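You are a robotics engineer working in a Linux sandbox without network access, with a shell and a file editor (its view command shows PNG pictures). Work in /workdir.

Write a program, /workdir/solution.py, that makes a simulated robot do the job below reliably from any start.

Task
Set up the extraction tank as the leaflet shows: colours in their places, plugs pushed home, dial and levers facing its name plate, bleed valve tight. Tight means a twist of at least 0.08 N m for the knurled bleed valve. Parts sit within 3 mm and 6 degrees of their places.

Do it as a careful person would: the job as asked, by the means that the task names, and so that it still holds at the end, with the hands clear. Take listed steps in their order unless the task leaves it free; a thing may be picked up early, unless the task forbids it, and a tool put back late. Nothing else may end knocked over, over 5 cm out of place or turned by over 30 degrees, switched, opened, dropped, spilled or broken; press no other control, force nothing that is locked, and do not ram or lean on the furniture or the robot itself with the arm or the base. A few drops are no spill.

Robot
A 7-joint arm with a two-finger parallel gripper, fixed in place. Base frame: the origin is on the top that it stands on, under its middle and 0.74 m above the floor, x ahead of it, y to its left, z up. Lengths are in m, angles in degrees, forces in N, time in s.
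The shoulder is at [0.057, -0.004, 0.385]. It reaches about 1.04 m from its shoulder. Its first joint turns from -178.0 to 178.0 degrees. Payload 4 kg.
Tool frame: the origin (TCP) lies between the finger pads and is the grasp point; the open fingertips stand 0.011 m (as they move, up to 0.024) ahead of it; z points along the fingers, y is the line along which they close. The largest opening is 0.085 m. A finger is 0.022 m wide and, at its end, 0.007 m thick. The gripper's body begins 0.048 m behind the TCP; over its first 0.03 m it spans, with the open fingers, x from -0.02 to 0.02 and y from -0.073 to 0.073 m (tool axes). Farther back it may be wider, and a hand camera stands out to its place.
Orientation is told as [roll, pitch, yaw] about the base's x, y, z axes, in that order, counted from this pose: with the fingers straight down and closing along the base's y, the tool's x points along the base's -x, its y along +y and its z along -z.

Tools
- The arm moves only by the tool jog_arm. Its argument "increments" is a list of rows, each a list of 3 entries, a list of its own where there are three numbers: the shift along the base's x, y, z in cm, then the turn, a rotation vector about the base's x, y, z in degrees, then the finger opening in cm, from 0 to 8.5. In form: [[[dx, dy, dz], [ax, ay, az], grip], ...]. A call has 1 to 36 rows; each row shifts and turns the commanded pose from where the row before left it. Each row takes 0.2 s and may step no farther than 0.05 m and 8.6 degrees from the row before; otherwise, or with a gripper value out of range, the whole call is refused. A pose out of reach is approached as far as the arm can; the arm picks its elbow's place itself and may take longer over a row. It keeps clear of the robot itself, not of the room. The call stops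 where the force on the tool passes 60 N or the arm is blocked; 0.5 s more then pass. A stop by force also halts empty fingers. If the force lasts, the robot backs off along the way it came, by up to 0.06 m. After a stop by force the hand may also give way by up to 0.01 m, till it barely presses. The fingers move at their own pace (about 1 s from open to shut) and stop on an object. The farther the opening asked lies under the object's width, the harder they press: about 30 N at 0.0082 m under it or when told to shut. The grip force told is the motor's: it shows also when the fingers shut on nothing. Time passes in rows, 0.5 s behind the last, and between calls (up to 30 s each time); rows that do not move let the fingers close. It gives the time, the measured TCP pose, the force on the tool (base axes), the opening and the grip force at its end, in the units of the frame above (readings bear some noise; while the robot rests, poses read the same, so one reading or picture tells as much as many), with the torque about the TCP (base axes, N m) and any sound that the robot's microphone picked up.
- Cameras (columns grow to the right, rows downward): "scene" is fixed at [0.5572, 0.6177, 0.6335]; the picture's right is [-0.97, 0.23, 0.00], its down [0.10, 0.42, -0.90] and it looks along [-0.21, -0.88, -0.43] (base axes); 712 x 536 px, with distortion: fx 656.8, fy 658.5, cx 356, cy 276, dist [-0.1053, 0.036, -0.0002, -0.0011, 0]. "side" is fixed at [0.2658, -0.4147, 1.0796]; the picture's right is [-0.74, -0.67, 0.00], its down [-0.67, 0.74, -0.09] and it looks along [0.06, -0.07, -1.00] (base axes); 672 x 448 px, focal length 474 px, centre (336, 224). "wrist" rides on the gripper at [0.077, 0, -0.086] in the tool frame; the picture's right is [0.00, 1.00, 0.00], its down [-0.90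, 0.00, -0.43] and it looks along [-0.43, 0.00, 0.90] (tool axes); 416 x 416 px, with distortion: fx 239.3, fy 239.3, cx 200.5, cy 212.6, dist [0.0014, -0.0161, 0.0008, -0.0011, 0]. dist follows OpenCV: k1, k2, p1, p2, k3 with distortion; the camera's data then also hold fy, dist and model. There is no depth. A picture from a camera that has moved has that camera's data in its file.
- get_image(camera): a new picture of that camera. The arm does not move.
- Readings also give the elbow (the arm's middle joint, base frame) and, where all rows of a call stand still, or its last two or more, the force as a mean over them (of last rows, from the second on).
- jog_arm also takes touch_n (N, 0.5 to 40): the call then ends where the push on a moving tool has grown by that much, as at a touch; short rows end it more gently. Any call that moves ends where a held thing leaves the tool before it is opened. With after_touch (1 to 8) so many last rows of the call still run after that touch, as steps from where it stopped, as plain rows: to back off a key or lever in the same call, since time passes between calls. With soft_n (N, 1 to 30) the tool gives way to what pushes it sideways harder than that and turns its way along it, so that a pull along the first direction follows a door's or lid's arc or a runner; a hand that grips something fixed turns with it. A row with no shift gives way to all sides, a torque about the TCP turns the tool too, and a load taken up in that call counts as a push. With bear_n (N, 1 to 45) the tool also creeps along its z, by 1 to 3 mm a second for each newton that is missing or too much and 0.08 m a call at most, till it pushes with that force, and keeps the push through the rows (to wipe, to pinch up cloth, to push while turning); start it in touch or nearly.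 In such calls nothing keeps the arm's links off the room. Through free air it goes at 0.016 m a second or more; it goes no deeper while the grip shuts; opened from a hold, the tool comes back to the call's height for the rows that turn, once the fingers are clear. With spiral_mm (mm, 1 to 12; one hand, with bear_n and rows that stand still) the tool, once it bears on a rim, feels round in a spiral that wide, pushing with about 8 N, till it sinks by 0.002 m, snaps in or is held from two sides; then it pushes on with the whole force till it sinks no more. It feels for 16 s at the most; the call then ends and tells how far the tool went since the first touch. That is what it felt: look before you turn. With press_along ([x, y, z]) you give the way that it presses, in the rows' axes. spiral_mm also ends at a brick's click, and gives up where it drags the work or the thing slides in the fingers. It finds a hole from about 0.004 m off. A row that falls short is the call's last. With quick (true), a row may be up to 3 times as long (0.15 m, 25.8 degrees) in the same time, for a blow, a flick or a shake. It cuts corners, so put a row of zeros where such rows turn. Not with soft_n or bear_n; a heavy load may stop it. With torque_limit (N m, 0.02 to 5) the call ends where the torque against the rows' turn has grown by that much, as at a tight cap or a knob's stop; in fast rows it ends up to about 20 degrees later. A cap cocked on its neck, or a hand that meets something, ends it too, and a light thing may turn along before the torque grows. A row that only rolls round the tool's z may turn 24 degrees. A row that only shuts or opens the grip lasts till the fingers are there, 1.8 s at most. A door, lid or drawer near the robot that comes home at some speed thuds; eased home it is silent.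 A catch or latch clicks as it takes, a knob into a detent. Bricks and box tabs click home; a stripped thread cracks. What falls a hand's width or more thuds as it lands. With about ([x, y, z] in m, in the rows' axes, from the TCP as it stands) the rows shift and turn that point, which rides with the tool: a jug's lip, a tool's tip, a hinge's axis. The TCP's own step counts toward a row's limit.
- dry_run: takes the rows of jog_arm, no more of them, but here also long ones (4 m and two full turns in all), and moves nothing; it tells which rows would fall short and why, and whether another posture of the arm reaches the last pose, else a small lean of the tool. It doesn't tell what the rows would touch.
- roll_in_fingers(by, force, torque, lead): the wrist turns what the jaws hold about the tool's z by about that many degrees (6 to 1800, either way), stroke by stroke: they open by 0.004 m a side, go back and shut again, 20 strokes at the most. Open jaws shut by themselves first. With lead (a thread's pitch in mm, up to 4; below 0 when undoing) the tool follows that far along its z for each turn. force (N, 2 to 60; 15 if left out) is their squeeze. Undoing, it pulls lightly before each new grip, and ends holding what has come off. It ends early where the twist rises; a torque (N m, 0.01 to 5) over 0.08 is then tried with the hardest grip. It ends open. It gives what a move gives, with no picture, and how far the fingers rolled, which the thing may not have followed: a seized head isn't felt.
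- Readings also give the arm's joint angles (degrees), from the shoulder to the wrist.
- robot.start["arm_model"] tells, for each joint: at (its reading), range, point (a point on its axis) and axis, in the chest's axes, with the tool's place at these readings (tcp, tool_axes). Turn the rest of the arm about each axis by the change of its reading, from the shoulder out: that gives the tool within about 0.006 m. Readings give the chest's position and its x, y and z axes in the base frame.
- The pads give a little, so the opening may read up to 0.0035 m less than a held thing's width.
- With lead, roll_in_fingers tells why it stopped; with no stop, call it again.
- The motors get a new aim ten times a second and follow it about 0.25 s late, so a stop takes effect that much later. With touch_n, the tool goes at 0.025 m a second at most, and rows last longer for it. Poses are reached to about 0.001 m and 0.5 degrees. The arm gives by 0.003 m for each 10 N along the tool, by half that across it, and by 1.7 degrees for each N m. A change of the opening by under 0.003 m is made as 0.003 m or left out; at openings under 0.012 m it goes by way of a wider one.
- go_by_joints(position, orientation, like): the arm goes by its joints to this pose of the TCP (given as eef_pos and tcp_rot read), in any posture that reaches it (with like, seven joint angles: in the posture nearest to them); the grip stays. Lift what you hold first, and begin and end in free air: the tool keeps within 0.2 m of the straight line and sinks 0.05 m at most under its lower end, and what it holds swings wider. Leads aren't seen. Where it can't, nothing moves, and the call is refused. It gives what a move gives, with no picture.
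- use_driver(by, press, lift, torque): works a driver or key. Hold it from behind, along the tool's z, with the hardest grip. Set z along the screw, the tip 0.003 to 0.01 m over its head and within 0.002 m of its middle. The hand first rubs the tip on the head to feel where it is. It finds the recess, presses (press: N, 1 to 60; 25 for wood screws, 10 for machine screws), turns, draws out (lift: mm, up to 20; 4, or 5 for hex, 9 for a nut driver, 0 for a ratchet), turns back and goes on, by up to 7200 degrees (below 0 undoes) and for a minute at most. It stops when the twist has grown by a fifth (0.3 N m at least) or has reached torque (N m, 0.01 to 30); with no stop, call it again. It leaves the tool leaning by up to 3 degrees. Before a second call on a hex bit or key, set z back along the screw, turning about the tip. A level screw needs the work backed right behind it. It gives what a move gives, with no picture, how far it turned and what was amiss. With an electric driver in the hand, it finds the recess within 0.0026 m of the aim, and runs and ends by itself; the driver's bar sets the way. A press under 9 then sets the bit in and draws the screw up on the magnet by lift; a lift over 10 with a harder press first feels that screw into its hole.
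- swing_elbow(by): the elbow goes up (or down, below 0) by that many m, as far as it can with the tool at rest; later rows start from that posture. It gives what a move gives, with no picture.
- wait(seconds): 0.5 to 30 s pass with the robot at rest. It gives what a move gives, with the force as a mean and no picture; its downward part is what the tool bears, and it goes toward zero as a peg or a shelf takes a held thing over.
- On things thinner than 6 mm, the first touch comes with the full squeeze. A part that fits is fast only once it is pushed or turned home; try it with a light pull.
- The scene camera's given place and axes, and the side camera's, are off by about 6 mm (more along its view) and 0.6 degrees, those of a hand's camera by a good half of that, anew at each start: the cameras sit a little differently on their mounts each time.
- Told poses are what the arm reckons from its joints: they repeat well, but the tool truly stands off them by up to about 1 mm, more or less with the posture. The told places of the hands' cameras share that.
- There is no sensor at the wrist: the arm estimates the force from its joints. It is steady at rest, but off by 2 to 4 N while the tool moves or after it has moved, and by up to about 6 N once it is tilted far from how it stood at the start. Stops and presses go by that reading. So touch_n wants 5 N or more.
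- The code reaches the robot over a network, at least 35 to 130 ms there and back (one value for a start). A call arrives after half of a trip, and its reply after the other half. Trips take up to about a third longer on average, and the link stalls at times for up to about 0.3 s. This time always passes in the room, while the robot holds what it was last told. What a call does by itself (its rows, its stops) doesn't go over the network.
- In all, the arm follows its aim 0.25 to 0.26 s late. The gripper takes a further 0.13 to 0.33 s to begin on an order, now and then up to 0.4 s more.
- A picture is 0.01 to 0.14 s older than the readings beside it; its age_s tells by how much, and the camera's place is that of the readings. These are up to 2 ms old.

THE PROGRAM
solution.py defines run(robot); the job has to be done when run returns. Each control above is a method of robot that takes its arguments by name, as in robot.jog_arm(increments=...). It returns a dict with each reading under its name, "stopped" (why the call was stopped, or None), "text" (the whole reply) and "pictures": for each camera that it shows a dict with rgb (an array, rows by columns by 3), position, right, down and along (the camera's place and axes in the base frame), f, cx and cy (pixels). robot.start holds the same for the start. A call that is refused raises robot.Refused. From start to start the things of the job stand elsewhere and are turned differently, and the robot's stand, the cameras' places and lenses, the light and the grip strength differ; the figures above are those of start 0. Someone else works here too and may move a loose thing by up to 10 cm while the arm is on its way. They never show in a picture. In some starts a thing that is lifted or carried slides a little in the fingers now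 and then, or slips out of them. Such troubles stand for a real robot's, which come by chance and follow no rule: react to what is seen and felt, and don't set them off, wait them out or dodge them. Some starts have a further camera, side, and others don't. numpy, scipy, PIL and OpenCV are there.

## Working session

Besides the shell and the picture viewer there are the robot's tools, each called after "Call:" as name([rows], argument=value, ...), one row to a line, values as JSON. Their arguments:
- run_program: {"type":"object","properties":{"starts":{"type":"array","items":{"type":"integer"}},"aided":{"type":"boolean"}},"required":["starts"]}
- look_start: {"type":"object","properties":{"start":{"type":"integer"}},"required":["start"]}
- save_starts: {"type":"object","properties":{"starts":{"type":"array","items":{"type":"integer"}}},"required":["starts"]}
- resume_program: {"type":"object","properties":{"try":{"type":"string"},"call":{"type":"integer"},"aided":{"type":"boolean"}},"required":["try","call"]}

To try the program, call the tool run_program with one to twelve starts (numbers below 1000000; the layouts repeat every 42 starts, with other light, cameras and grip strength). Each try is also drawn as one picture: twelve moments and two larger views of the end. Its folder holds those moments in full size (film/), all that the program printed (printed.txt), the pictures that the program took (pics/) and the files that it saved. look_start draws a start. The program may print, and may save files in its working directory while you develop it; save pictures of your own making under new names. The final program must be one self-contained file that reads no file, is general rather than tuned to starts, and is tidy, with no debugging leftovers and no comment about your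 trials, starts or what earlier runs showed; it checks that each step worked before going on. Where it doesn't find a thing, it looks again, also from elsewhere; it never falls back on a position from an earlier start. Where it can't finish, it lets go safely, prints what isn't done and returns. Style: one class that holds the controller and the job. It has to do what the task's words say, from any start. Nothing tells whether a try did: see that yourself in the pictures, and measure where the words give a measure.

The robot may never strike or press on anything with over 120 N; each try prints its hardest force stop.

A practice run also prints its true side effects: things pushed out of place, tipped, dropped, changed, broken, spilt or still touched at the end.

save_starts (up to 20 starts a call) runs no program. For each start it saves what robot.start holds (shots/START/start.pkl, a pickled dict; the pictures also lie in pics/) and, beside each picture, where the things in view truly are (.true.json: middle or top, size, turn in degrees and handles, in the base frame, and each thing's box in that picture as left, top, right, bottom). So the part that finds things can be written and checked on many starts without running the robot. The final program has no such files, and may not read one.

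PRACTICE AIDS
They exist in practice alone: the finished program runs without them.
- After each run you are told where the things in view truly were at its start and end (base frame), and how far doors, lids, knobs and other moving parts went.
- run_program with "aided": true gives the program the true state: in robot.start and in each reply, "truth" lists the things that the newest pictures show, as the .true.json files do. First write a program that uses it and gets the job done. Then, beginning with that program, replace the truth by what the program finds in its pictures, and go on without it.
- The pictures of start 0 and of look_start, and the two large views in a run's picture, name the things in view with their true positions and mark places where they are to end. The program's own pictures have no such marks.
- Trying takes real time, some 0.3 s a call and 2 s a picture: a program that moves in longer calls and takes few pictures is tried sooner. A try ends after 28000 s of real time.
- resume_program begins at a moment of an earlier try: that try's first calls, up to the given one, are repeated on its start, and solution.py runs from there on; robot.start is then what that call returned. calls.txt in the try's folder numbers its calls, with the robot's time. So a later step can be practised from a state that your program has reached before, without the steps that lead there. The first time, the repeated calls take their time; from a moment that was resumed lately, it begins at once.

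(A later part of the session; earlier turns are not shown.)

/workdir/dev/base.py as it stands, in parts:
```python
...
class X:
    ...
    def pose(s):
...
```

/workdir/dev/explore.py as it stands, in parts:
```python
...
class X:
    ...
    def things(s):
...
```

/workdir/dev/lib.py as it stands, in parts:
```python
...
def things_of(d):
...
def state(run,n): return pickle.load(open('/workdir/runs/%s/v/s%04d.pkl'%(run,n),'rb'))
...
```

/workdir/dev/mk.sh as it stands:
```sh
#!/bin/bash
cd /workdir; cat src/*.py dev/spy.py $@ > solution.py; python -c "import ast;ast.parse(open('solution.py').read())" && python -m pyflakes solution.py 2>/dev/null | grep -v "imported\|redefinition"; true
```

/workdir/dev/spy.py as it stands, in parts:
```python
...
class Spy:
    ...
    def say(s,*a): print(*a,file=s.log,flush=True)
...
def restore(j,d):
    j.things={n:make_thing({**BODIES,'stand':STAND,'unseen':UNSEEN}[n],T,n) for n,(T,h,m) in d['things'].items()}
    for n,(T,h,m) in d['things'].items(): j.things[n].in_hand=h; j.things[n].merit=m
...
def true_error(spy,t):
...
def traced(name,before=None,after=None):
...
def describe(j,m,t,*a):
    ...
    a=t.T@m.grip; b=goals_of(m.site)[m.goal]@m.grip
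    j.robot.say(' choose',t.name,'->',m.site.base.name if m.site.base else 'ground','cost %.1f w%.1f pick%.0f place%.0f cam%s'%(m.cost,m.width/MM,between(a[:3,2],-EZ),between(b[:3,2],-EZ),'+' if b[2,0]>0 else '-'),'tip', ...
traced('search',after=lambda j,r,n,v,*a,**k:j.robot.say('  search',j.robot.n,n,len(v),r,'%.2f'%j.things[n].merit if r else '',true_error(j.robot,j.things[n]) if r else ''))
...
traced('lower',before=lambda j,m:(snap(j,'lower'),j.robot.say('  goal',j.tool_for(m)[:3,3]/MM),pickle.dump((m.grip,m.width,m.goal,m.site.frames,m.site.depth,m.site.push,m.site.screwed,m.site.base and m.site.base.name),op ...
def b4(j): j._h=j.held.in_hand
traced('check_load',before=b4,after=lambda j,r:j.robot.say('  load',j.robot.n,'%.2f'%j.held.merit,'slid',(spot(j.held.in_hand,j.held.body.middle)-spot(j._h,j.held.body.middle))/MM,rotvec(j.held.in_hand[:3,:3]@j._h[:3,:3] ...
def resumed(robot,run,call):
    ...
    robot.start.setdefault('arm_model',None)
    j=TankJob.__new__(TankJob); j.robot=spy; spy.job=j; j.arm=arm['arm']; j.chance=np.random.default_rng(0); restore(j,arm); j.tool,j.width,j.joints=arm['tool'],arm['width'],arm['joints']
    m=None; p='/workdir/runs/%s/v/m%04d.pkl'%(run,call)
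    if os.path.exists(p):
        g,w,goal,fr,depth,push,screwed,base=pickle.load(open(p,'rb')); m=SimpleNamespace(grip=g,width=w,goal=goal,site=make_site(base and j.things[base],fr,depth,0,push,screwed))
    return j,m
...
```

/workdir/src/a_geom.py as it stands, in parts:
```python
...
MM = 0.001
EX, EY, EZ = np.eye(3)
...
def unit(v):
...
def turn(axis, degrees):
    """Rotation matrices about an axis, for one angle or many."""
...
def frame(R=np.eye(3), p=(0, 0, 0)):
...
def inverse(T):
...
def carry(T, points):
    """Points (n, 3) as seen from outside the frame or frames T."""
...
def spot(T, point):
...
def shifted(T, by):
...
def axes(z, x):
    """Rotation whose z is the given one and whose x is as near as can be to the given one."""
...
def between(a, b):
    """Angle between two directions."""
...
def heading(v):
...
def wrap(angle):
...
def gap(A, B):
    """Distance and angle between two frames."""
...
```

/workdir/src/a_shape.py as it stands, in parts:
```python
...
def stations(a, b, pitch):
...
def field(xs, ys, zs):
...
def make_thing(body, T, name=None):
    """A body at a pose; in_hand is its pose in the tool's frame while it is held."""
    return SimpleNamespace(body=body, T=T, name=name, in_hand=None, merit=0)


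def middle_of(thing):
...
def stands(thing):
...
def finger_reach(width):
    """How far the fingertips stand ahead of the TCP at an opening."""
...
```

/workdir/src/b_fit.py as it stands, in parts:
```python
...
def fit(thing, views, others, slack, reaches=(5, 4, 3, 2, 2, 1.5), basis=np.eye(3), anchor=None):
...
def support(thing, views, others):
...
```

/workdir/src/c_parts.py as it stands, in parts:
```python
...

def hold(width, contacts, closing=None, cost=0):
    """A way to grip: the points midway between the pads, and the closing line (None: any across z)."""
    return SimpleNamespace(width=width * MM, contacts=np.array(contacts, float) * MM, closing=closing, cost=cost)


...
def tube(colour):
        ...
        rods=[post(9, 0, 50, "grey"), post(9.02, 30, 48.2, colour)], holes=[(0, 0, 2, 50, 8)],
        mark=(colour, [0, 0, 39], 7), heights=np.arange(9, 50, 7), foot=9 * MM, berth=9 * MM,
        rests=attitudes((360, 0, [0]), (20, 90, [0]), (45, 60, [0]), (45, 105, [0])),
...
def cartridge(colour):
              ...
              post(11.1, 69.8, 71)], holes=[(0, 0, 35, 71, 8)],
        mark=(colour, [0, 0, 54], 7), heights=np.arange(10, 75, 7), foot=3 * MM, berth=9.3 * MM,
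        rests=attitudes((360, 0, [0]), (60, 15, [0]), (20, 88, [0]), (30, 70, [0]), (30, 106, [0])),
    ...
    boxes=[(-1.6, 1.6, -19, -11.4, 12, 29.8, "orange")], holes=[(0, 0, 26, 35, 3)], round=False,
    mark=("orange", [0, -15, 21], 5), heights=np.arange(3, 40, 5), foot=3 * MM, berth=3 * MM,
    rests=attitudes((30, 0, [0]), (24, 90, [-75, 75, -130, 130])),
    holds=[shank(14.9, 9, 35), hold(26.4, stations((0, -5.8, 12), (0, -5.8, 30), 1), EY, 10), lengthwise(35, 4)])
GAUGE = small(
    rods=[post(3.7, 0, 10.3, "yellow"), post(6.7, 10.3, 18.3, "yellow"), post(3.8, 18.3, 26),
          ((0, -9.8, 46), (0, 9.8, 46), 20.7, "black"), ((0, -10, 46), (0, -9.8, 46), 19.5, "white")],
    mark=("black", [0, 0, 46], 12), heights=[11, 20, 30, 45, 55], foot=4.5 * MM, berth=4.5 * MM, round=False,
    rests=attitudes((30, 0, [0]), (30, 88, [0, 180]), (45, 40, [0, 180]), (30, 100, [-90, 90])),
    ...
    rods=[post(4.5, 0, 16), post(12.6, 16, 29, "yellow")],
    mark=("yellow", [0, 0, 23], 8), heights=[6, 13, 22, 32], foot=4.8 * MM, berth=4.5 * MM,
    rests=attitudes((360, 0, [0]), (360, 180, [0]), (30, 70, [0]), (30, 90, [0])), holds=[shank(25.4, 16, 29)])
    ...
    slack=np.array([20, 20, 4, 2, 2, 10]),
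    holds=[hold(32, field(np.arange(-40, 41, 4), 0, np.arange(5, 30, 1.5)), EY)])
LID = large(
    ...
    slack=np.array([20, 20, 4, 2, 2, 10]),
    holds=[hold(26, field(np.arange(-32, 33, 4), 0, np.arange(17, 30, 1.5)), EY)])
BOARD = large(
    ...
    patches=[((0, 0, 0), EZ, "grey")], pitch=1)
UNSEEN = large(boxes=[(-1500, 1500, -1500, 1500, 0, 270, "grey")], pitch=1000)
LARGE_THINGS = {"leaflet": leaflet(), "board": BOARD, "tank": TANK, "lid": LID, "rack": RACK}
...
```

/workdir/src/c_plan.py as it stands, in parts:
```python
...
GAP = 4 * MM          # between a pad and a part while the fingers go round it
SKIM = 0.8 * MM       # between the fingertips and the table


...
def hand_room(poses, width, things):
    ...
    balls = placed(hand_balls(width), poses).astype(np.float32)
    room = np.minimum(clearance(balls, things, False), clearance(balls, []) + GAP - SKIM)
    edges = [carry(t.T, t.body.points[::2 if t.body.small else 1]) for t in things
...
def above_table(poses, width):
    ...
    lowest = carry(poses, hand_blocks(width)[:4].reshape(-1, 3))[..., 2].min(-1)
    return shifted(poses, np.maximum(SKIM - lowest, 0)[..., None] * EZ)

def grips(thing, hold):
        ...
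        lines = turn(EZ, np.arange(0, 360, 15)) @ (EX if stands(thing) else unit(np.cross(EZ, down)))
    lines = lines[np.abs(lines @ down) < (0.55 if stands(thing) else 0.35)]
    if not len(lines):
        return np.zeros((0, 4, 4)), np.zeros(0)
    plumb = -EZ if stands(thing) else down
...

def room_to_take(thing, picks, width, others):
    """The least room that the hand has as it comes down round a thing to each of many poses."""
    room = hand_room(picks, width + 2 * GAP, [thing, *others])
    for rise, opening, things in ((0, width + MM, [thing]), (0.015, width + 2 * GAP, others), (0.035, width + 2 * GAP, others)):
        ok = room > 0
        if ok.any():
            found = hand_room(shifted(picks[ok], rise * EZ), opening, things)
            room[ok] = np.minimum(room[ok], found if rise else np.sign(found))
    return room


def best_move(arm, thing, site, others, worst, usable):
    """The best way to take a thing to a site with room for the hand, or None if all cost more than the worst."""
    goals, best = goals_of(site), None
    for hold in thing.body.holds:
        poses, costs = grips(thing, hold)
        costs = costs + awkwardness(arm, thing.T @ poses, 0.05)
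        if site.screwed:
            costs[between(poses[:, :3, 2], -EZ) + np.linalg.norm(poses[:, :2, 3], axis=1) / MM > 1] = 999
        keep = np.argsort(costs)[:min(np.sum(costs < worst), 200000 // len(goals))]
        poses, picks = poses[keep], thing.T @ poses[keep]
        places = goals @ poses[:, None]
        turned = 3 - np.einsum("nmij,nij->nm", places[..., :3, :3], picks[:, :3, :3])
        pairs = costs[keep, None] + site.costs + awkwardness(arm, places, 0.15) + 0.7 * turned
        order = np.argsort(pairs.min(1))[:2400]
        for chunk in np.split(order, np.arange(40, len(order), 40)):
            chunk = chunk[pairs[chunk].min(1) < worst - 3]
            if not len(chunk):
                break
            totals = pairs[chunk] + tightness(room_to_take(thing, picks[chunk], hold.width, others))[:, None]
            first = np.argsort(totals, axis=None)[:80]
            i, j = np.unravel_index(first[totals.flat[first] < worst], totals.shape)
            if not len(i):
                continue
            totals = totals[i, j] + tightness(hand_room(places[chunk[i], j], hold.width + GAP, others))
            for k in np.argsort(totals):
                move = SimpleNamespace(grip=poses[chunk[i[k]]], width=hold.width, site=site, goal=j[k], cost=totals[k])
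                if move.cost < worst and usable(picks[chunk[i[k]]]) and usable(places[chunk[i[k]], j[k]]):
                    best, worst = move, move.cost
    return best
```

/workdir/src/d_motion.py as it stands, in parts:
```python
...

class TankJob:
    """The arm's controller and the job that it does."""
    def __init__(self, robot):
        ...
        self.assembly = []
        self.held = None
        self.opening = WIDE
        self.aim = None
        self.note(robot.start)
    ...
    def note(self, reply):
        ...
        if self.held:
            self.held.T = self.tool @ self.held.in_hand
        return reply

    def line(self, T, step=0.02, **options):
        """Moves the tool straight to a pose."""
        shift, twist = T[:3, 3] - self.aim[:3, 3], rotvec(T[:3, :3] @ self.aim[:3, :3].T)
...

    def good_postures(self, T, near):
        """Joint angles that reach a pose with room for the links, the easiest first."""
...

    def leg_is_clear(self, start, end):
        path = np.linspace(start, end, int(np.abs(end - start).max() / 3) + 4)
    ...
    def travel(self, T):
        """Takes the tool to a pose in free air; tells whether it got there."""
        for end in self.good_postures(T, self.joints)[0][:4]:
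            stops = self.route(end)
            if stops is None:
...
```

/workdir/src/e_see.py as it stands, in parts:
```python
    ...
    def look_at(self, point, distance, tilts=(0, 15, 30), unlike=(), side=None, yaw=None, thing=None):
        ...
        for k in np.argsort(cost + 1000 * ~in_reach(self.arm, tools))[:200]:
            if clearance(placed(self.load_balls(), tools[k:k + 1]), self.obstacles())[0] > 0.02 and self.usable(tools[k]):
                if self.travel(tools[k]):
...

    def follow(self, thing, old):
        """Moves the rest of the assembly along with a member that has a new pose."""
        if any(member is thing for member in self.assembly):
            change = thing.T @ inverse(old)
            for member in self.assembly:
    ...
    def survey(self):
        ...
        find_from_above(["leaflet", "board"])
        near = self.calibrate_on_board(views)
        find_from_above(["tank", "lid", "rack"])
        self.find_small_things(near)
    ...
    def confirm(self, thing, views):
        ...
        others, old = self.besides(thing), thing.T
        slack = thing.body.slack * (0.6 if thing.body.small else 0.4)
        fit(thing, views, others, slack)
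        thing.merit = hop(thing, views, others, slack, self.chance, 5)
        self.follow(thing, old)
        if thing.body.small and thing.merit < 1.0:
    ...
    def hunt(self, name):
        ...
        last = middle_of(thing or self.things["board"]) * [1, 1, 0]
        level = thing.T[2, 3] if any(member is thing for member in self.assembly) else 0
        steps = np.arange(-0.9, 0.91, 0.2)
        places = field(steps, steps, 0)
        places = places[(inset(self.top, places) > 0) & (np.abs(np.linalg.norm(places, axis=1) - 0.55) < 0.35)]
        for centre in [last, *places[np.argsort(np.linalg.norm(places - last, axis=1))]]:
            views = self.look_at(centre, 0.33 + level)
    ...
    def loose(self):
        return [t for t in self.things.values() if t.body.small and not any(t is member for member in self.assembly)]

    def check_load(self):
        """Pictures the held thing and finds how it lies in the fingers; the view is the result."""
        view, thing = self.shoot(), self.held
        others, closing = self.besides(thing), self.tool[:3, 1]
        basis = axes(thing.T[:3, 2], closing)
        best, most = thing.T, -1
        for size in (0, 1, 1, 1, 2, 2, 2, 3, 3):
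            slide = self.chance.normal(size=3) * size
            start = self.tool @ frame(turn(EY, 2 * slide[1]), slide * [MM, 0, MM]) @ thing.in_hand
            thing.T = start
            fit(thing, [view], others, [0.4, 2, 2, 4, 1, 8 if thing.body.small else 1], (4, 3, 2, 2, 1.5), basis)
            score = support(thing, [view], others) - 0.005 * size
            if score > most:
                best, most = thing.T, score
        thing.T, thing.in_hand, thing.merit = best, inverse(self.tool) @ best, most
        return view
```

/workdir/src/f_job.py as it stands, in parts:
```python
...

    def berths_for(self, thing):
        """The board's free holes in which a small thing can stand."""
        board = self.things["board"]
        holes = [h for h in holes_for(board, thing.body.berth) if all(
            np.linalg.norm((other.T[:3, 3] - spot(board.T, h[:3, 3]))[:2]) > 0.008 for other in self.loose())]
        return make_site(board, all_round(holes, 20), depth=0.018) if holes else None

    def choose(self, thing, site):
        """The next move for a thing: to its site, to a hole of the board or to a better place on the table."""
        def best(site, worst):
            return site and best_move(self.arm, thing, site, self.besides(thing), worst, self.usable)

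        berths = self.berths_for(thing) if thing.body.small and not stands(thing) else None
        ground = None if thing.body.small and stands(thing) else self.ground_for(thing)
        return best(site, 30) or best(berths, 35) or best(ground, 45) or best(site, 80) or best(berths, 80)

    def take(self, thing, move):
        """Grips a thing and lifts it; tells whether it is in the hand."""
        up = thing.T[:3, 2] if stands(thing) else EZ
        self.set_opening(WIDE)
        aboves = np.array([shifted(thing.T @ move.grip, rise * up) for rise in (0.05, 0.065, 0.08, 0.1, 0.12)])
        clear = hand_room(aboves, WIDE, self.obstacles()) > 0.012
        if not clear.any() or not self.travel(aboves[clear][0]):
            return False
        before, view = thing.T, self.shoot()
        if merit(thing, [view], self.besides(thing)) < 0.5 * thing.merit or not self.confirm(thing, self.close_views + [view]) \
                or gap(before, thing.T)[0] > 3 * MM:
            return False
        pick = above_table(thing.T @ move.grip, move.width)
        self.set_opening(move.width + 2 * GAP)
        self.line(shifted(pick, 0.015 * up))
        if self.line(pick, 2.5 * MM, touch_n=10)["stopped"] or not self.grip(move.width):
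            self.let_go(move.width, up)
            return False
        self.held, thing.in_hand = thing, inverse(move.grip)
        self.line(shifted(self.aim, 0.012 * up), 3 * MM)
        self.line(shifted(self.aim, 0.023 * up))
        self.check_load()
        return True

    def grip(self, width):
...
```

View /workdir/viz/a.png

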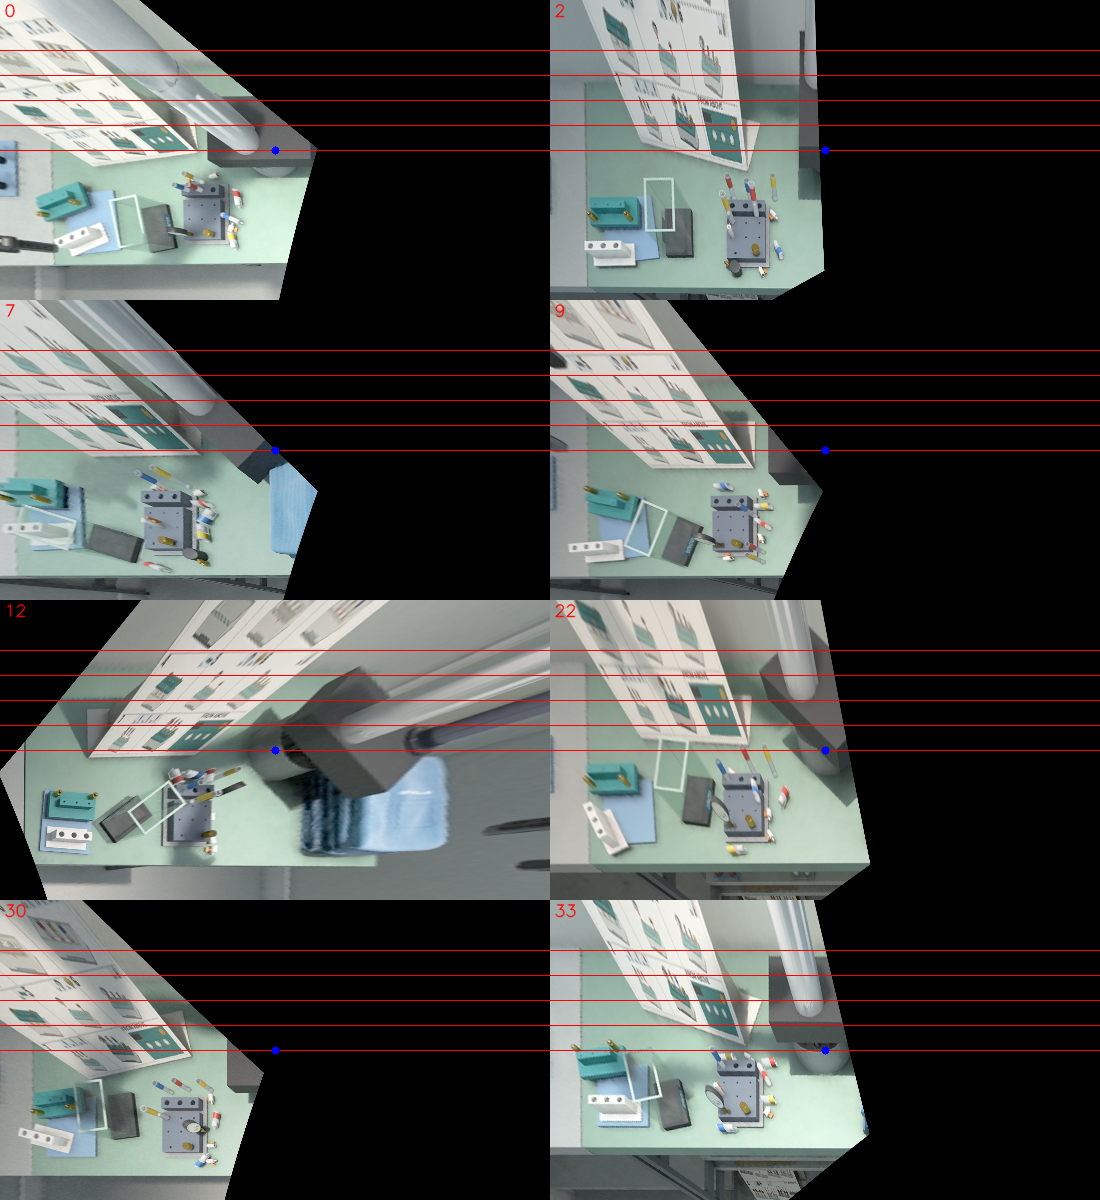

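```bash
cd /workdir; cat > dev/lib2.py <<'E'
import pickle,sys,glob,os,time
exec(open('/workdir/dev/lib.py').read())
exec(''.join(open(f).read() for f in sorted(glob.glob('/workdir/src/[d-f]*.py'))))
def job(run,n):
    d=state(run,n); j=TankJob.__new__(TankJob); j.chance=np.random.default_rng(0); j.things=things_of(d); j.failed=[]
    for k in ('mount','camera_offsets','cast','top','opening','aim','arm','tool','width','joints'): setattr(j,k,d[k])
    for k,v in d['extra'].items(): setattr(j,k,v)
    j.assembly=[j.things[n] for n in d['assembly']]; j.held=d['held'] and j.things[d['held']]
    return j
def P(*p): return frame(p=np.array(p)*MM)
def desc(m,t):
    if m is None: return 'none'
    a=t.T@m.grip; b=goals_of(m.site)[m.goal]@m.grip
    return '%s cost %.1f w%.1f pick%.0f place%.0f cam%s tip %s'%(m.site.base.name if m.site.base else 'ground',m.cost,m.width/MM,between(a[:3,2],-EZ),between(b[:3,2],-EZ),'+' if b[2,0]>0 else '-',(spot(m.grip,[0,0,finger_reach(m.width)])/MM).round(1))
E
cat > dev/t8.py <<'E'
exec(open('/workdir/dev/lib2.py').read())
j=job('012_start27',808); t=j.things['blue cartridge']
m=j.choose(t,make_site(j.things['lid'],all_round(P(46,0,47)),0.009)); print(desc(m,t))
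for rise in (0,0.05,0.065,0.08,0.1,0.12):
    T=shifted(t.T@m.grip,rise*EZ); G=j.good_postures(T,j.joints)
    print(rise,hand_room(T[None],WIDE,j.obstacles()),G[0][:2].round(),G[1][:2],[j.route(q) is not None for q in G[0][:4]])
print(j.joints,j.arm.range.T)
E
OMP_NUM_THREADS=1 python dev/t8.py
```

```text
lid cost 19.1 w18.6 pick60 place34 cam- tip [ 0.2  0.5 37.3]
0 [0.0046] [[ -57.  104.  -32.  141. -147.   49.  -89.]
 [ -57.  104.  -32.  141.   33.  -49.   91.]] [ 97.5391 138.2888] [False, False]
0.05 [0.03] [] [] []
0.065 [0.03] [] [] []
0.08 [0.03] [] [] []
0.1 [0.03] [] [] []
0.12 [0.03] [] [] []
[13.5 59.  -0.3 84.7 -8.4 65.2 77.1] [[-175. -126. -175.    2. -175. -117. -175.]
 [ 175.  126.  175.  145.  175.  117.  175.]]
```

```bash
cd /workdir; python - <<'E'
p='src/c_parts.py'; s=open(p).read()
s=s.replace('''def hold(width, contacts, closing=None, cost=0):
    """A way to grip: the points midway between the pads, and the closing line (None: any across z)."""
    return SimpleNamespace(width=width * MM, contacts=np.array(contacts, float) * MM, closing=closing, cost=cost)
''','''def hold(width, contacts, closing=None, cost=0, flat=False, skew=0):
    """A way to grip: the points midway between the pads, and the closing line (None: any across z).

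    A flat hold is for a part that lies on the table; a skewed one turns the part as the fingers shut.
    """
    span = width / np.cos(np.radians(skew)) + 26 * abs(np.tan(np.radians(skew)))
    return SimpleNamespace(width=width * MM, span=span * MM, contacts=np.array(contacts, float) * MM,
                           closing=closing, cost=cost, flat=flat, skew=skew)


def bar(width, length, z0, z1):
    """Holds across a bar along x: square to it, or skewed for where the arm can't get square to it."""
    heights = np.arange(z0, z1, 1.5)
    return [hold(width, field(np.arange(-length, length + 1, 4), 0, heights), EY)] + [
        hold(width, field(0, 0, heights), turn(EZ, skew) @ EY, 10 + abs(skew) / 3, skew=skew)
        for skew in (-40, -30, -20, -10, 10, 20, 30, 40)]
''')
s=s.replace('''    holds=[shank(14.9, 9, 35), hold(26.4, stations((0, -5.8, 12), (0, -5.8, 30), 1), EY, 10), lengthwise(35, 4)])''',
'''    holds=[shank(14.9, 9, 35), hold(26.4, stations((0, -5.8, 12), (0, -5.8, 30), 1), EY, 10), lengthwise(35, 4)]
    + [hold(26, stations((s * 2.4, -6.6, 12), (s * 2.4, -6.6, 30), 0.5), turn(EZ, -s * 18) @ EY, -4, flat=True) for s in (-1, 1)])''')
s=s.replace("holds=[hold(32, field(np.arange(-40, 41, 4), 0, np.arange(5, 30, 1.5)), EY)])","holds=bar(32, 40, 5, 30))")
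s=s.replace("holds=[hold(26, field(np.arange(-32, 33, 4), 0, np.arange(17, 30, 1.5)), EY)])","holds=bar(26, 32, 17, 30))")
s=s.replace("UNSEEN = ",'''WALL = large(boxes=[(-1500, 1500, 220, 1000, 0, 2000, "grey")], pitch=1000)
UNSEEN = ''')
open(p,'w').write(s)

p='src/c_plan.py'; s=open(p).read()
s=s.replace("SKIM = 0.8 * MM       # between the fingertips and the table\n","")
s=s.replace("clearance(balls, []) + GAP - SKIM)","clearance(balls, []) + GAP)")
s=s.replace("np.maximum(SKIM - lowest, 0)","np.maximum(-lowest, 0)")
s=s.replace('''    lines = lines[np.abs(lines @ down) < (0.55 if stands(thing) else 0.35)]
    if not len(lines):
''','''    lines = lines[np.abs(lines @ down) < (0.55 if stands(thing) else 0.25 if hold.flat else 0.35)]
    if hold.flat:
        lines = unit(lines - np.outer(lines @ down, down))[:2 * (abs(down[2]) < 0.15)]
    if not len(lines):
''')
i=s.index('def room_to_take(')
s=s[:i]+'''def room_to_take(thing, picks, width, others):
    """The least room that the hand has as it comes down round a thing to each of many poses."""
    room = hand_room(picks, width + 2 * GAP, [thing, *others])
    for rise, opening, things in ((0, width + MM, [thing]), (0.015, width + 2 * GAP, others), (0.035, width + 2 * GAP, others)):
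        ok = room > 0
        if ok.any():
            found = hand_room(shifted(picks[ok], rise * EZ), opening, things)
            room[ok] = np.minimum(room[ok], found if rise else np.sign(found))
    return room


def best_move(arm, thing, site, others, worst, strain):
    """The best way to take a thing to a site with room for the hand, or None if all cost more than the worst.

    A thing that is held keeps its grip. strain gives the cost of the arm's posture at a tool pose.
    """
    goals, best, held = goals_of(site), None, thing.in_hand is not None
    for hold in [thing.hold] if held else thing.body.holds:
        if hold.skew and site.base is not None:
            continue
        poses, costs = (inverse(thing.in_hand)[None], np.zeros(1)) if held else grips(thing, hold)
        costs = costs + awkwardness(arm, thing.T @ poses, 0.05)
        if site.screwed:
            costs[between(poses[:, :3, 2], -EZ) + np.linalg.norm(poses[:, :2, 3], axis=1) / MM > 1 + 4 * held] = 999
        keep = np.argsort(costs)[:min(np.sum(costs < worst), 200000 // len(goals))]
        poses, picks = poses[keep], thing.T @ poses[keep]
        settled = frame(turn(EZ, -hold.skew * (not held))) @ poses
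        places = goals @ settled[:, None]
        turned = 3 - np.einsum("nmij,nij->nm", places[..., :3, :3], picks[:, :3, :3])
        pairs = costs[keep, None] + site.costs + awkwardness(arm, places, 0.15) + 0.7 * turned
        order = np.argsort(pairs.min(1))[:2400]
        for chunk in np.split(order, np.arange(40, len(order), 40)):
            chunk = chunk[pairs[chunk].min(1) < worst - 3]
            if not len(chunk):
                break
            totals = pairs[chunk]
            if not held:
                totals += tightness(room_to_take(thing, picks[chunk], hold.span, others))[:, None]
            first = np.argsort(totals, axis=None)[:80]
            i, j = np.unravel_index(first[totals.flat[first] < worst], totals.shape)
            if not len(i):
                continue
            totals, i = totals[i, j] + tightness(hand_room(places[chunk[i], j], hold.width + GAP, others)), chunk[i]
            for k in np.argsort(totals):
                cost = totals[k]
                for T in [places[i[k], j[k]]] + [picks[i[k]]] * (not held):
                    cost += strain(T) if cost < worst - 0.5 else 1
                if cost < worst:
                    best = SimpleNamespace(hold=hold, grip=poses[i[k]], settled=settled[i[k]], site=site, goal=j[k], cost=cost)
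                    worst = cost
    return best
'''
open(p,'w').write(s)

p='src/a_shape.py'; s=open(p).read()
s=s.replace('''    """A body at a pose; in_hand is its pose in the tool's frame while it is held."""
    return SimpleNamespace(body=body, T=T, name=name, in_hand=None, merit=0)''','''    """A body at a pose; while it is held, in_hand is its pose in the tool's frame and hold the way it is gripped."""
    return SimpleNamespace(body=body, T=T, name=name, in_hand=None, hold=None, merit=0)''')
open(p,'w').write(s)

p='src/d_motion.py'; s=open(p).read()
s=s.replace('''class TankJob:''','''class Slipped(Exception):
    """The held part has left the fingers."""


class TankJob:''')
s=s.replace("        self.held = None\n","        self.held = None\n        self.dead_ends = []\n")
s=s.replace('''            self.held.T = self.tool @ self.held.in_hand
        return reply
''','''            self.held.T = self.tool @ self.held.in_hand
            if "left the tool" in (reply["stopped"] or "") or self.width < self.opening + 2 * MM:
                raise Slipped
        return reply
''')
i=s.index('    def good_postures('); j=s.index('    def leg_is_clear')
s=s[:i]+'''    def good_postures(self, T):
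        """Joint angles that reach a pose with room for the links, and the cost of each."""
        swings = np.array([0, -12, 12, -25, 25, -40, 40, -55, 55])
        found = postures(self.arm, T, swings)
        spare = np.minimum(found - self.arm.range[:, 0], self.arm.range[:, 1] - found)
        spare[:, 3] += 6
        cost = (0.6 * np.tile(np.abs(swings), 2) + 0.1 * np.abs(found[:, 4]) + 2 * np.maximum(22 - spare.min(1), 0)
                + 2 * np.maximum(18 - np.abs(found[:, 5]), 0) + 60 * (found[:, 5] < 0))
        good = (spare.min(1) > 7) & in_reach(self.arm, T)
        if good.any():
            good[good] = self.arm_room(found[good]) > 0.024
        return found[good], cost[good]

    def strain(self, T):
        """The cost of the arm's posture as it comes down to a pose."""
        if any(np.all(np.less(gap(T, other), (0.015, 20))) for other in self.dead_ends):
            return 999
        return 0.12 * max(self.good_postures(shifted(T, rise * EZ))[1].min(initial=9999) for rise in (0, 0.05))

'''+s[j:]
s=s.replace('''        for end in self.good_postures(T, self.joints)[0][:4]:
''','''        ends, costs = self.good_postures(T)
        for end in ends[np.argsort(costs + 0.15 * np.abs(ends - self.joints).max(1))[:4]]:
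''')
open(p,'w').write(s)

p='src/e_see.py'; s=open(p).read()
s=s.replace("and self.usable(tools[k]):","\\\n                    and self.good_postures(tools[k])[1].min(initial=999) < 60:")
s=s.replace('''        near = self.calibrate_on_board(views)
''','''        along = heading(self.things["board"].T[:3, 0])
        along += 90 * round(wrap(heading(self.things["leaflet"].T[:3, 0]) - along) / 90)
        self.things["wall"] = make_thing(WALL, frame(turn(EZ, along)), "wall")
        near = self.calibrate_on_board(views)
''')
s=s.replace('''        if any(member is thing for member in self.assembly):
            change''','''        if self.is_fitted(thing):
            change''')
s=s.replace('''    def follow(self''','''    def is_fitted(self, thing):
        return any(member is thing for member in self.assembly)

    def follow(self''')
s=s.replace('''        slack = thing.body.slack * (0.6 if thing.body.small else 0.4)
''','''        slack = thing.body.slack * (0.6 if thing.body.small else 0.4)
        if self.is_fitted(thing):
            slack[2:5] = 0.001
''')
s=s.replace("level = thing.T[2, 3] if any(member is thing for member in self.assembly) else 0","level = thing.T[2, 3] if self.is_fitted(thing) else 0")
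s=s.replace("t.body.small and not any(t is member for member in self.assembly)]","t.body.small and not self.is_fitted(t) and t is not self.held]")
s=s.replace("places = places[(inset(self.top, places) > 0) & (np.abs(np.linalg.norm(places, axis=1) - 0.55) < 0.35)]",
"""places = places[(inset(self.top, places) > 0) & (np.abs(np.linalg.norm(places, axis=1) - 0.55) < 0.35)
                        & (carry(inverse(self.things["leaflet"].T), places)[:, 1] < -0.1)]""")
i=s.index('    def check_load(')
s=s[:i]+'''    def check_load(self):
        """Pictures the held thing and finds how it lies in the fingers; the view is the result."""
        view, thing = self.shoot(), self.held
        others, basis, expected = self.besides(thing), axes(thing.T[:3, 2], self.tool[:3, 1]), thing.in_hand
        fit(thing, [view], others, [0.1, 0.2, 0.2, 0.2, 0.1, 0.2], (2, 2), basis)
        best, most = thing.T, support(thing, [view], others) + 0.08
        for size in (0, 1, 1, 1, 2, 2, 2, 3, 3, 4, 4, 5):
            slide = self.chance.normal(size=3) * size
            thing.T = self.tool @ frame(turn(EY, 2 * slide[1]), slide * [MM, 0, MM]) @ expected
            fit(thing, [view], others, [0.4, 2, 2, 4, 1, 4 if thing.body.small else 1], (4, 3, 2, 2, 1.5), basis)
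            score = support(thing, [view], others) - 0.005 * size
            if score > most:
                best, most = thing.T, score
        thing.T, thing.in_hand, thing.merit = best, inverse(self.tool) @ best, most
        return view

    def touch_up(self, thing, view):
        """Corrects a standing thing's place by the little that one close view can be trusted with."""
        old = thing.T
        fit(thing, [view], self.besides(thing), [0.5, 0.5, 0.001, 0.001, 0.001, 0.2], (3, 2, 2))
        self.follow(thing, old)
'''
open(p,'w').write(s)

p='src/f_job.py'; s=open(p).read()
i=s.index('    def berths_for(')
s=s[:i]+'''    def berths_for(self, thing):
        """The board's free holes in which a small thing can stand."""
        board = self.things["board"]
        holes = [h for radius in thing.body.berths for h in holes_for(board, radius * MM) if all(
            np.linalg.norm((other.T[:3, 3] - spot(board.T, h[:3, 3]))[:2]) > 0.008 for other in self.loose())]
        return make_site(board, all_round(holes, 20), depth=thing.body.berth_depth * MM) if holes else None

    def choose(self, thing, site, fresh):
        """The next move for a thing: to its site, to a hole of the board or to a better place on the table."""
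        berths = self.berths_for(thing) if thing.body.small and (self.held or not stands(thing)) else None
        ground = self.ground_for(thing) if self.held or fresh and not (thing.body.small and stands(thing)) else None
        for place, worst in ((site, 30), (berths, 42), (ground, 45), (site, 60), (berths, 80), (ground, 80), (site, 90)):
            move = place and best_move(self.arm, thing, place, self.besides(thing), worst, self.strain)
            if move:
                return move
        return None

    def take(self, thing, move):
        """Grips a thing and lifts it; tells whether it is in the hand."""
        up, hold = thing.T[:3, 2] if stands(thing) else EZ, move.hold
        aboves = np.array([shifted(thing.T @ move.grip, rise * up) for rise in (0.05, 0.065, 0.08, 0.1, 0.12)])
        clear = hand_room(aboves, WIDE, self.obstacles()) > 0.012
        if not clear.any() or not self.travel(aboves[clear][0]):
            self.dead_ends.append(thing.T @ move.grip)
            return False
        before, view = thing.T, self.shoot()
        if merit(thing, [view], self.besides(thing)) < 0.5 * thing.merit or not self.confirm(thing, self.close_views + [view]) \\
                or gap(before, thing.T)[0] > 3 * MM:
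            return False
        pick = thing.T @ move.grip
        if hold.flat:
            pick = frame(axes(pick[:3, 2], np.cross(pick[:3, 1] * [1, 1, 0], pick[:3, 2])), pick[:3, 3] - 3 * MM * EZ)
        pick = shifted(above_table(pick, hold.width), -hold.flat * MM * EZ)
        self.set_opening(hold.span + 2 * GAP)
        self.line(shifted(pick, 0.015 * up))
        self.line(pick, 2.5 * MM, touch_n=10)
        if gap(self.tool, pick)[0] > 3.5 * MM or not self.grip(hold):
            self.dead_ends.append(pick)
            self.let_go(hold.span, up)
            return False
        self.held, thing.hold = thing, hold
        thing.in_hand = inverse(self.tool) @ thing.T @ move.grip @ inverse(move.settled)
        thing.in_hand[1, 3] += inverse(move.settled)[1, 3] - thing.in_hand[1, 3]
        self.line(shifted(self.aim, 0.012 * up), 3 * MM)
        self.line(shifted(self.aim, 0.023 * up))
        self.check_load()
        return True

    def grip(self, hold):
        """Shuts the fingers, and tells whether they have what they should."""
        self.set_opening(hold.width - 0.009)
        return hold.width - 4 * MM < self.width < hold.span + 2 * MM

    def let_go(self, width, up=EZ):
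        """Opens the fingers and draws them off."""
        if self.held:
            self.held.in_hand, self.held = None, None
        self.set_opening(max(width, self.width) + 2 * GAP - MM)
        self.line(shifted(self.aim, 0.01 * up), 5 * MM)
        self.line(shifted(self.aim, 0.04 * up))
        self.set_opening(WIDE)

    def tool_for(self, move):
        """The tool's pose that has the held thing at its goal."""
        return goals_of(move.site)[move.goal] @ inverse(self.held.in_hand)

    def put(self, move):
        """Takes the held thing to its goal and lets go of it there; tells whether it got there."""
        site = move.site
        if not self.travel(shifted(self.tool_for(move), (site.depth + 0.02) * EZ)):
            self.dead_ends.append(self.tool_for(move))
            return False
        view = self.check_load()
        if site.base is not None:
            self.touch_up(site.base, view)
        hover = self.aim
        if self.lower(move):
            self.let_go(move.hold.width)
            return True
        self.line(shifted(self.aim, (hover[2, 3] - self.aim[2, 3]) * EZ), 5 * MM)
        self.check_load()
        return False

    def lower(self, move):
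        """Lowers the held thing into its place by feel; tells whether it got there."""
        site, T = move.site, self.tool_for(move)
        self.line(shifted(T, (site.depth + 6 * MM) * EZ), 0.01)
        self.line(shifted(T, -2 * MM * EZ), 2 * MM, touch_n=8)
        short = self.tool[2, 3] - T[2, 3]
        if site.screwed:
            self.held.in_hand, self.held = None, None
            self.aim = None
            self.note(self.robot.roll_in_fingers(by=1800, force=15, torque=0.12, lead=1))
            return True
        if site.base is None or short < 2 * MM and not site.push:
            return True
        reply = self.press(max(site.push, 10), spiral_mm=3)
        return "snap" in reply["text"] if site.push else self.tool[2, 3] - T[2, 3] < 3 * MM

    def is_at(self, thing, site):
        """Whether a thing sits at a site."""
        goals = goals_of(site)
        shifts = np.linalg.norm(spot(goals, thing.body.middle) - middle_of(thing), axis=1)
        turns = np.maximum(between(goals[:, :3, 2], thing.T[:3, 2]), between(goals[:, :3, 0], thing.T[:3, 0]) * (not thing.body.round))
        return np.any((shifts < 3 * MM) & (turns < 5))

    def install(self, name, site):
        """Brings a thing to its site, and sees that it is there."""
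        laid, misses = False, 0
        for _ in range(8):
            try:
                if not self.held:
                    thing, misses = self.locate(name), 0
                    if np.linalg.norm(thing.T[:3, 3] - goals_of(site)[0, :3, 3]) < 0.03:
                        self.confirm(site.base, self.close_views)
                        if self.is_at(thing, site):
                            self.assembly.append(thing)
                            return
                move = self.choose(thing, site if misses < 3 else None, not laid)
                if move is None:
                    break
                if self.held or self.take(thing, move):
                    if self.put(move):
                        laid = move.site.base is None
                    else:
                        misses += 1
                        if move.site.base is not None:
                            self.locate(move.site.base.name)
            except Slipped:
                self.let_go(self.held.hold.width)
        raise Stuck(f"the {name} isn't in its place")

    def sites(self):
        """The steps of the leaflet: each part with its site."""
        def at(*place):
            return frame(p=np.array(place) * MM)

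        tank, rack, lid = (self.things[name] for name in ("tank", "rack", "lid"))
        return {
            "rack": make_site(tank, all_round(at(0, 0, 10), 180), 0.062),
            **{f"{c} tube": make_site(rack, all_round(at(x, 0, 3)), 0.027) for c, x in zip(COLOURS, ROW)},
            "lid": make_site(tank, at(0, 0, 64), 0.008),
            "gauge": make_site(lid, at(-66, 33, 19.7), 0.0105, push=32),
            "valve": make_site(lid, all_round(at(66, 33, 19)), 0.011, screwed=True),
            **{f"stopcock {k + 1}": make_site(lid, at(x, 0, 21), 0.009, push=32) for k, x in enumerate(ROW)},
            **{f"{c} cartridge": make_site(lid, all_round(at(x, 0, 47)), 0.009, push=32) for c, x in zip(COLOURS, ROW)}}

    def assemble(self):
        tank = self.things["tank"]
        for name, site in self.sites().items():
            if self.is_fitted(self.things.get(name)):
                continue
            self.install(name, site)
            thing = self.things[name]
            if thing.body.small:
                thing.T = goals_of(site)[0]
            else:
                yaw = heading(thing.T[:3, 0]) + 180 * (thing.T[:3, 0] @ tank.T[:3, 0] < 0)
                thing.T = frame(turn(EZ, yaw), [*thing.T[:2, 3], goals_of(site)[0, 2, 3]])

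    def work(self):
        self.survey()
        self.assemble()
'''
s=s.replace("""        thing.in_hand[1, 3] += inverse(move.settled)[1, 3] - thing.in_hand[1, 3]
""","""        thing.in_hand[1] = inverse(move.settled)[1]
        thing.in_hand[:3, :3] = Rotation.from_matrix(thing.in_hand[:3, :3]).as_matrix()
""")
open(p,'w').write(s)

p='src/c_parts.py'; s=open(p).read()
s=s.replace("foot=9 * MM, berth=9 * MM,","foot=9 * MM, berths=[9], berth_depth=18,")
s=s.replace("foot=3 * MM, berth=9.3 * MM,","foot=3 * MM, berths=[9.3], berth_depth=18,")
s=s.replace("foot=3 * MM, berth=3 * MM,","foot=3 * MM, berths=[3, 4.5], berth_depth=11,")
s=s.replace("foot=4.5 * MM, berth=4.5 * MM,","foot=4.5 * MM, berths=[4.5], berth_depth=11,")
s=s.replace("foot=4.8 * MM, berth=4.5 * MM,","foot=4.8 * MM, berths=[4.5], berth_depth=11,")
open(p,'w').write(s)

p='dev/spy.py'; s=open(p).read()
s=s.replace("'stand':STAND,","'stand':STAND,'wall':WALL,").replace("m.width","m.hold.width")
s=s.replace("j.robot.say(' choose',t.name,","j.robot.say(' choose',t.name,'flat'*m.hold.flat,m.hold.skew or '',")
s=s.replace("pickle.dump((m.grip,m.hold.width,m.goal,","pickle.dump((m.grip,m.hold,m.goal,").replace("m=SimpleNamespace(grip=g,width=w,goal=goal,","j.held.hold=w; m=SimpleNamespace(grip=g,hold=w,goal=goal,")
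s=s.replace("restore(j,arm); ","restore(j,arm); j.dead_ends=[]; ")
s=s.replace("def b4(j)","""traced('put',after=lambda j,r,*a:j.robot.say(' put',r))
def b5(j,t,v): j._t=t.T
traced('touch_up',before=b5,after=lambda j,r,t,v:j.robot.say('  touch_up',t.name,(t.T-j._t)[:2,3]/MM,'sup %.2f'%support(t,[v],j.besides(t)),true_error(j.robot,t)))
def b4(j)""")
open(p,'w').write(s)
p='dev/lib.py'; s=open(p).read(); s=s.replace("'stand':STAND,","'stand':STAND,'wall':WALL,"); open(p,'w').write(s)
p='dev/lib2.py'; s=open(p).read(); s=s.replace("j.failed","j.dead_ends").replace("m.width/MM","m.hold.width/MM"); open(p,'w').write(s)
E
cat > dev/t8.py <<'E'
exec(open('/workdir/dev/lib2.py').read())
for run,n in (('012_start27',29),('012_start2',27)):
    j=job(run,n); S=j.sites()
    for name,site in S.items():
        t=j.things[name]; laid=False
        for k in range(4):
            t0=time.time(); m=j.choose(t,site,not laid); print(name,'tilt %.0f'%between(t.T[:3,2],EZ),desc(m,t),m and 'flat'*m.hold.flat,m and m.hold.skew,'%.1fs'%(time.time()-t0))
            if not m: break
            t.T=goals_of(m.site)[m.goal]; laid=m.site.base is None
            if m.site is site: break
        t.T=goals_of(site)[0]; j.assembly.append(t)
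E
OMP_NUM_THREADS=1 python dev/t8.py
```

```text
Traceback (most recent call last):
  File "/workdir/dev/t8.py", line 7, in <module>
    t0=time.time(); m=j.choose(t,site,not laid); print(name,'tilt %.0f'%between(t.T[:3,2],EZ),desc(m,t),m and 'flat'*m.hold.flat,m and m.hold.skew,'%.1fs'%(time.time()-t0))
                                                                                              ~~~~^^^^^
  File "<string>", line 14, in desc
AttributeError: 'types.SimpleNamespace' object has no attribute 'width'
```

```bash
cd /workdir; sed -i 's/finger_reach(m.width)/finger_reach(m.hold.width)/' dev/lib2.py; OMP_NUM_THREADS=1 python dev/t8.py
```

```text
rack tilt 0 ground cost 10.7 w32.0 pick30 place30 cam+ tip [-1.5 -0.  14.4]  0 1.0s
rack tilt 0 tank cost 10.1 w32.0 pick0 place0 cam+ tip [-4.  -0.  23.5]  0 1.2s
red tube tilt 2 rack cost 7.8 w18.0 pick2 place0 cam+ tip [-0.  -0.  31.5]  0 1.5s
yellow tube tilt 1 rack cost 5.3 w18.0 pick1 place0 cam- tip [-0.  -0.  31.5]  0 0.8s
blue tube tilt 1 rack cost 6.4 w18.0 pick1 place0 cam+ tip [-0.  -0.  31.5]  0 1.0s
lid tilt 1 tank cost 22.3 w26.0 pick30 place30 cam+ tip [-0.5 -0.  22.1]  0 0.1s
gauge tilt 1 lid cost 2.3 w19.8 pick1 place0 cam+ tip [-0.  0. 44.]  0 0.1s
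valve tilt 3 lid cost 7.4 w25.4 pick3 place0 cam+ tip [-0.   0.  15.5]  0 0.1s
stopcock 1 tilt 91 ground cost 33.5 w35.0 pick30 place30 cam- tip [-1.1  3.7 17.5]  0 1.5s
stopcock 1 tilt 90 board cost 57.8 w14.9 pick21 place75 cam+ tip [-1.2 -0.9 33. ]  0 0.8s
stopcock 1 tilt 0 lid cost 2.4 w14.9 pick0 place0 cam- tip [ 0.   0.  14.5]  0 0.0s
stopcock 2 tilt 0 lid cost 5.0 w14.9 pick0 place0 cam+ tip [ 0.  -0.  14.5]  0 0.1s
stopcock 3 tilt 67 ground cost 25.9 w14.9 pick20 place18 cam+ tip [-1.7 -1.  25.2]  0 1.9s
stopcock 3 tilt 90 board cost 41.8 w14.9 pick45 place45 cam- tip [-0.1 -0.  28.1]  0 0.5s
stopcock 3 tilt 0 lid cost 3.6 w14.9 pick0 place0 cam- tip [-0.   0.  14.5]  0 0.0s
red cartridge tilt 9 lid cost 8.0 w18.6 pick22 place30 cam- tip [-0.2  0.4 21.4]  0 0.4s
yellow cartridge tilt 0 lid cost 9.1 w18.6 pick30 place30 cam+ tip [-0.2  0.4 21.4]  0 0.4s
blue cartridge tilt 93 lid cost 27.1 w18.6 pick33 place64 cam+ tip [-2.2 -2.8 30.7]  0 1.8s
rack tilt 1 ground cost 13.0 w32.0 pick41 place40 cam+ tip [ 8.5 -0.  19.1]  0 0.8s
rack tilt 0 tank cost 10.5 w32.0 pick0 place0 cam- tip [ 4.  -0.  23.5]  0 1.9s
red tube tilt 2 rack cost 3.9 w18.0 pick2 place0 cam- tip [ 0.  -0.  31.5]  0 0.8s
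yellow tube tilt 2 rack cost 8.7 w18.0 pick2 place0 cam- tip [-0.   0.  31.5]  0 1.7s
blue tube tilt 2 rack cost 4.9 w18.0 pick2 place0 cam+ tip [ 0.  -0.  31.5]  0 0.8s
lid tilt 1 tank cost 9.3 w26.0 pick16 place15 cam- tip [-7.7 -0.  22. ]  0 0.0s
gauge tilt 97 board cost 33.2 w41.4 pick46 place52 cam+ tip [ 0.   2.  41.7]  0 0.1s
gauge tilt 0 lid cost 4.8 w19.8 pick0 place0 cam- tip [-0. -0. 44.]  0 0.0s
valve tilt 2 lid cost 7.3 w25.4 pick2 place0 cam- tip [-0.   0.  15.5]  0 0.1s
stopcock 1 tilt 90 ground cost 38.0 w35.0 pick0 place0 cam+ tip [ 0.8  2.8 17.5]  0 1.8s
stopcock 1 tilt 90 board cost 44.4 w26.4 pick30 place60 cam+ tip [-2.1 -5.8 23.5]  0 1.0s
stopcock 1 tilt 0 lid cost 2.6 w14.9 pick0 place0 cam+ tip [-0.   0.  14.5]  0 0.1s
stopcock 2 tilt 90 ground cost 8.2 w26.0 pick0 place0 cam+ tip [-6.2 -7.7 25.3] flat 0 0.8s
stopcock 2 tilt 90 lid cost 47.1 w14.9 pick33 place60 cam+ tip [ 1.   0.5 26. ]  0 0.3s
stopcock 3 tilt 1 lid cost 3.6 w14.9 pick1 place0 cam- tip [ 0.  -0.  14.5]  0 0.1s
red cartridge tilt 9 lid cost 10.9 w18.6 pick21 place30 cam- tip [ 0.1  0.5 21.4]  0 0.7s
yellow cartridge tilt 0 lid cost 7.9 w18.6 pick30 place30 cam+ tip [ 0.3 -0.4 21.4]  0 0.5s
blue cartridge tilt 89 lid cost 16.1 w18.6 pick45 place44 cam+ tip [-0.2 -1.9 33.6]  0 0.2s
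```

```bash
cd /workdir; cat > dev/t9.py <<'E'
exec(open('/workdir/dev/lib2.py').read())
for roll in (72,75,-72):
  t=make_thing(STOPCOCK,frame(turn(EX,90)@turn(EZ,roll),[.5,0,.00745])); print(roll,carry(t.T,t.body.points)[:,2].min())
  for h in STOPCOCK.holds:
    G,c=grips(t,h)
    if not len(G): continue
    picks=t.T@G; tilt=between(G[:,:3,2],-EZ); room=room_to_take(t,picks,h.span,[]); tot=c+tightness(room)
    for a in (30,45,60,90):
        k=np.flatnonzero(np.abs(tilt-a)<7)
        if len(k): k=k[tot[k].argmin()]; print(' ',h.width,h.flat,a,'%.1f %.1f room %.1f'%(c[k],tot[k],room[k]/MM),(spot(G[k],[0,0,finger_reach(h.width)])/MM).round(1),'roll %.0f'%between(picks[k,:3,1],EZ))
E
OMP_NUM_THREADS=1 python dev/t9.py
```

```text
72 6.120165218952318e-06
  0.0149 False 30 22.7 37.5 room 0.6 [ 2.   0.6 -4.4] roll 90
  0.0149 False 45 16.6 28.7 room 1.2 [ 0.3  0.1 28.1] roll 90
  0.0149 False 60 12.5 27.7 room 0.5 [-1.6 -0.5 28.5] roll 90
  0.0149 False 90 11.9 20.6 room 2.0 [-1.7 -1.1 17.5] roll 105
  0.0264 False 90 24.7 1023.7 room -1.1 [-1.  -0.9 21.5] roll 108
  0.035 False 90 19.1 20.1 room 4.0 [-5.7  2.5 17.5] roll 90
  0.026000000000000002 True 30 16.6 17.6 room 4.0 [ 3.7 -4.6 11.7] roll 90
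  0.026000000000000002 True 45 17.6 18.6 room 4.0 [ 2.  -5.2 15.8] roll 90
  0.026000000000000002 True 60 16.6 17.6 room 4.0 [-0.1 -5.9  9.3] roll 90
  0.026000000000000002 True 90 3.3 4.3 room 4.0 [-4.3 -7.2 21.2] roll 90
75 3.212278335826876e-05
  0.0149 False 30 2.1 1001.1 room -10.3 [ 2.   0.5 11.6] roll 90
  0.0149 False 45 16.6 30.8 room 0.7 [ 0.3  0.1 28.1] roll 90
  0.0149 False 60 25.3 29.0 room 3.2 [ 1.5  0.6 26. ] roll 105
  0.0149 False 90 11.9 23.1 room 1.4 [-1.7 -1.  17.5] roll 105
  0.0264 False 90 22.2 1021.2 room -0.0 [-1.8 -2.  21.5] roll 105
  0.035 False 90 19.1 20.1 room 4.0 [-3.4 -5.2 17.5] roll 90
  0.026000000000000002 True 30 15.5 16.5 room 3.8 [ 3.5 -5.  11.7] roll 90
  0.026000000000000002 True 45 16.2 17.2 room 3.8 [ 1.8 -5.5  9.9] roll 90
  0.026000000000000002 True 60 15.5 16.5 room 3.8 [-0.4 -6.1  9.3] roll 90
  0.026000000000000002 True 90 0.4 1.5 room 3.8 [-5.7 -7.5 21.2] roll 90
-72 6.120165218952318e-06
  0.0149 False 30 22.7 38.2 room 0.4 [-2.   0.6 -4.4] roll 90
  0.0149 False 45 16.6 30.1 room 0.9 [-0.3  0.1 28.1] roll 90
  0.0149 False 60 25.3 29.0 room 3.2 [-1.5  0.7 26. ] roll 105
  0.0149 False 90 11.9 21.7 room 1.7 [ 1.7 -1.1 17.5] roll 105
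  0.0264 False 90 24.7 1023.7 room -1.1 [ 1.  -0.9 21.5] roll 108
  0.035 False 90 19.1 20.1 room 4.0 [ 5.7  2.5 17.5] roll 90
  0.026000000000000002 True 30 16.6 17.6 room 4.0 [-3.7 -4.6 11.7] roll 90
  0.026000000000000002 True 45 17.6 18.6 room 4.0 [-2.  -5.2 15.8] roll 90
  0.026000000000000002 True 60 16.6 17.6 room 4.0 [ 0.1 -5.9  9.3] roll 90
  0.026000000000000002 True 90 3.3 4.3 room 4.0 [ 4.3 -7.2 21.2] roll 90
```

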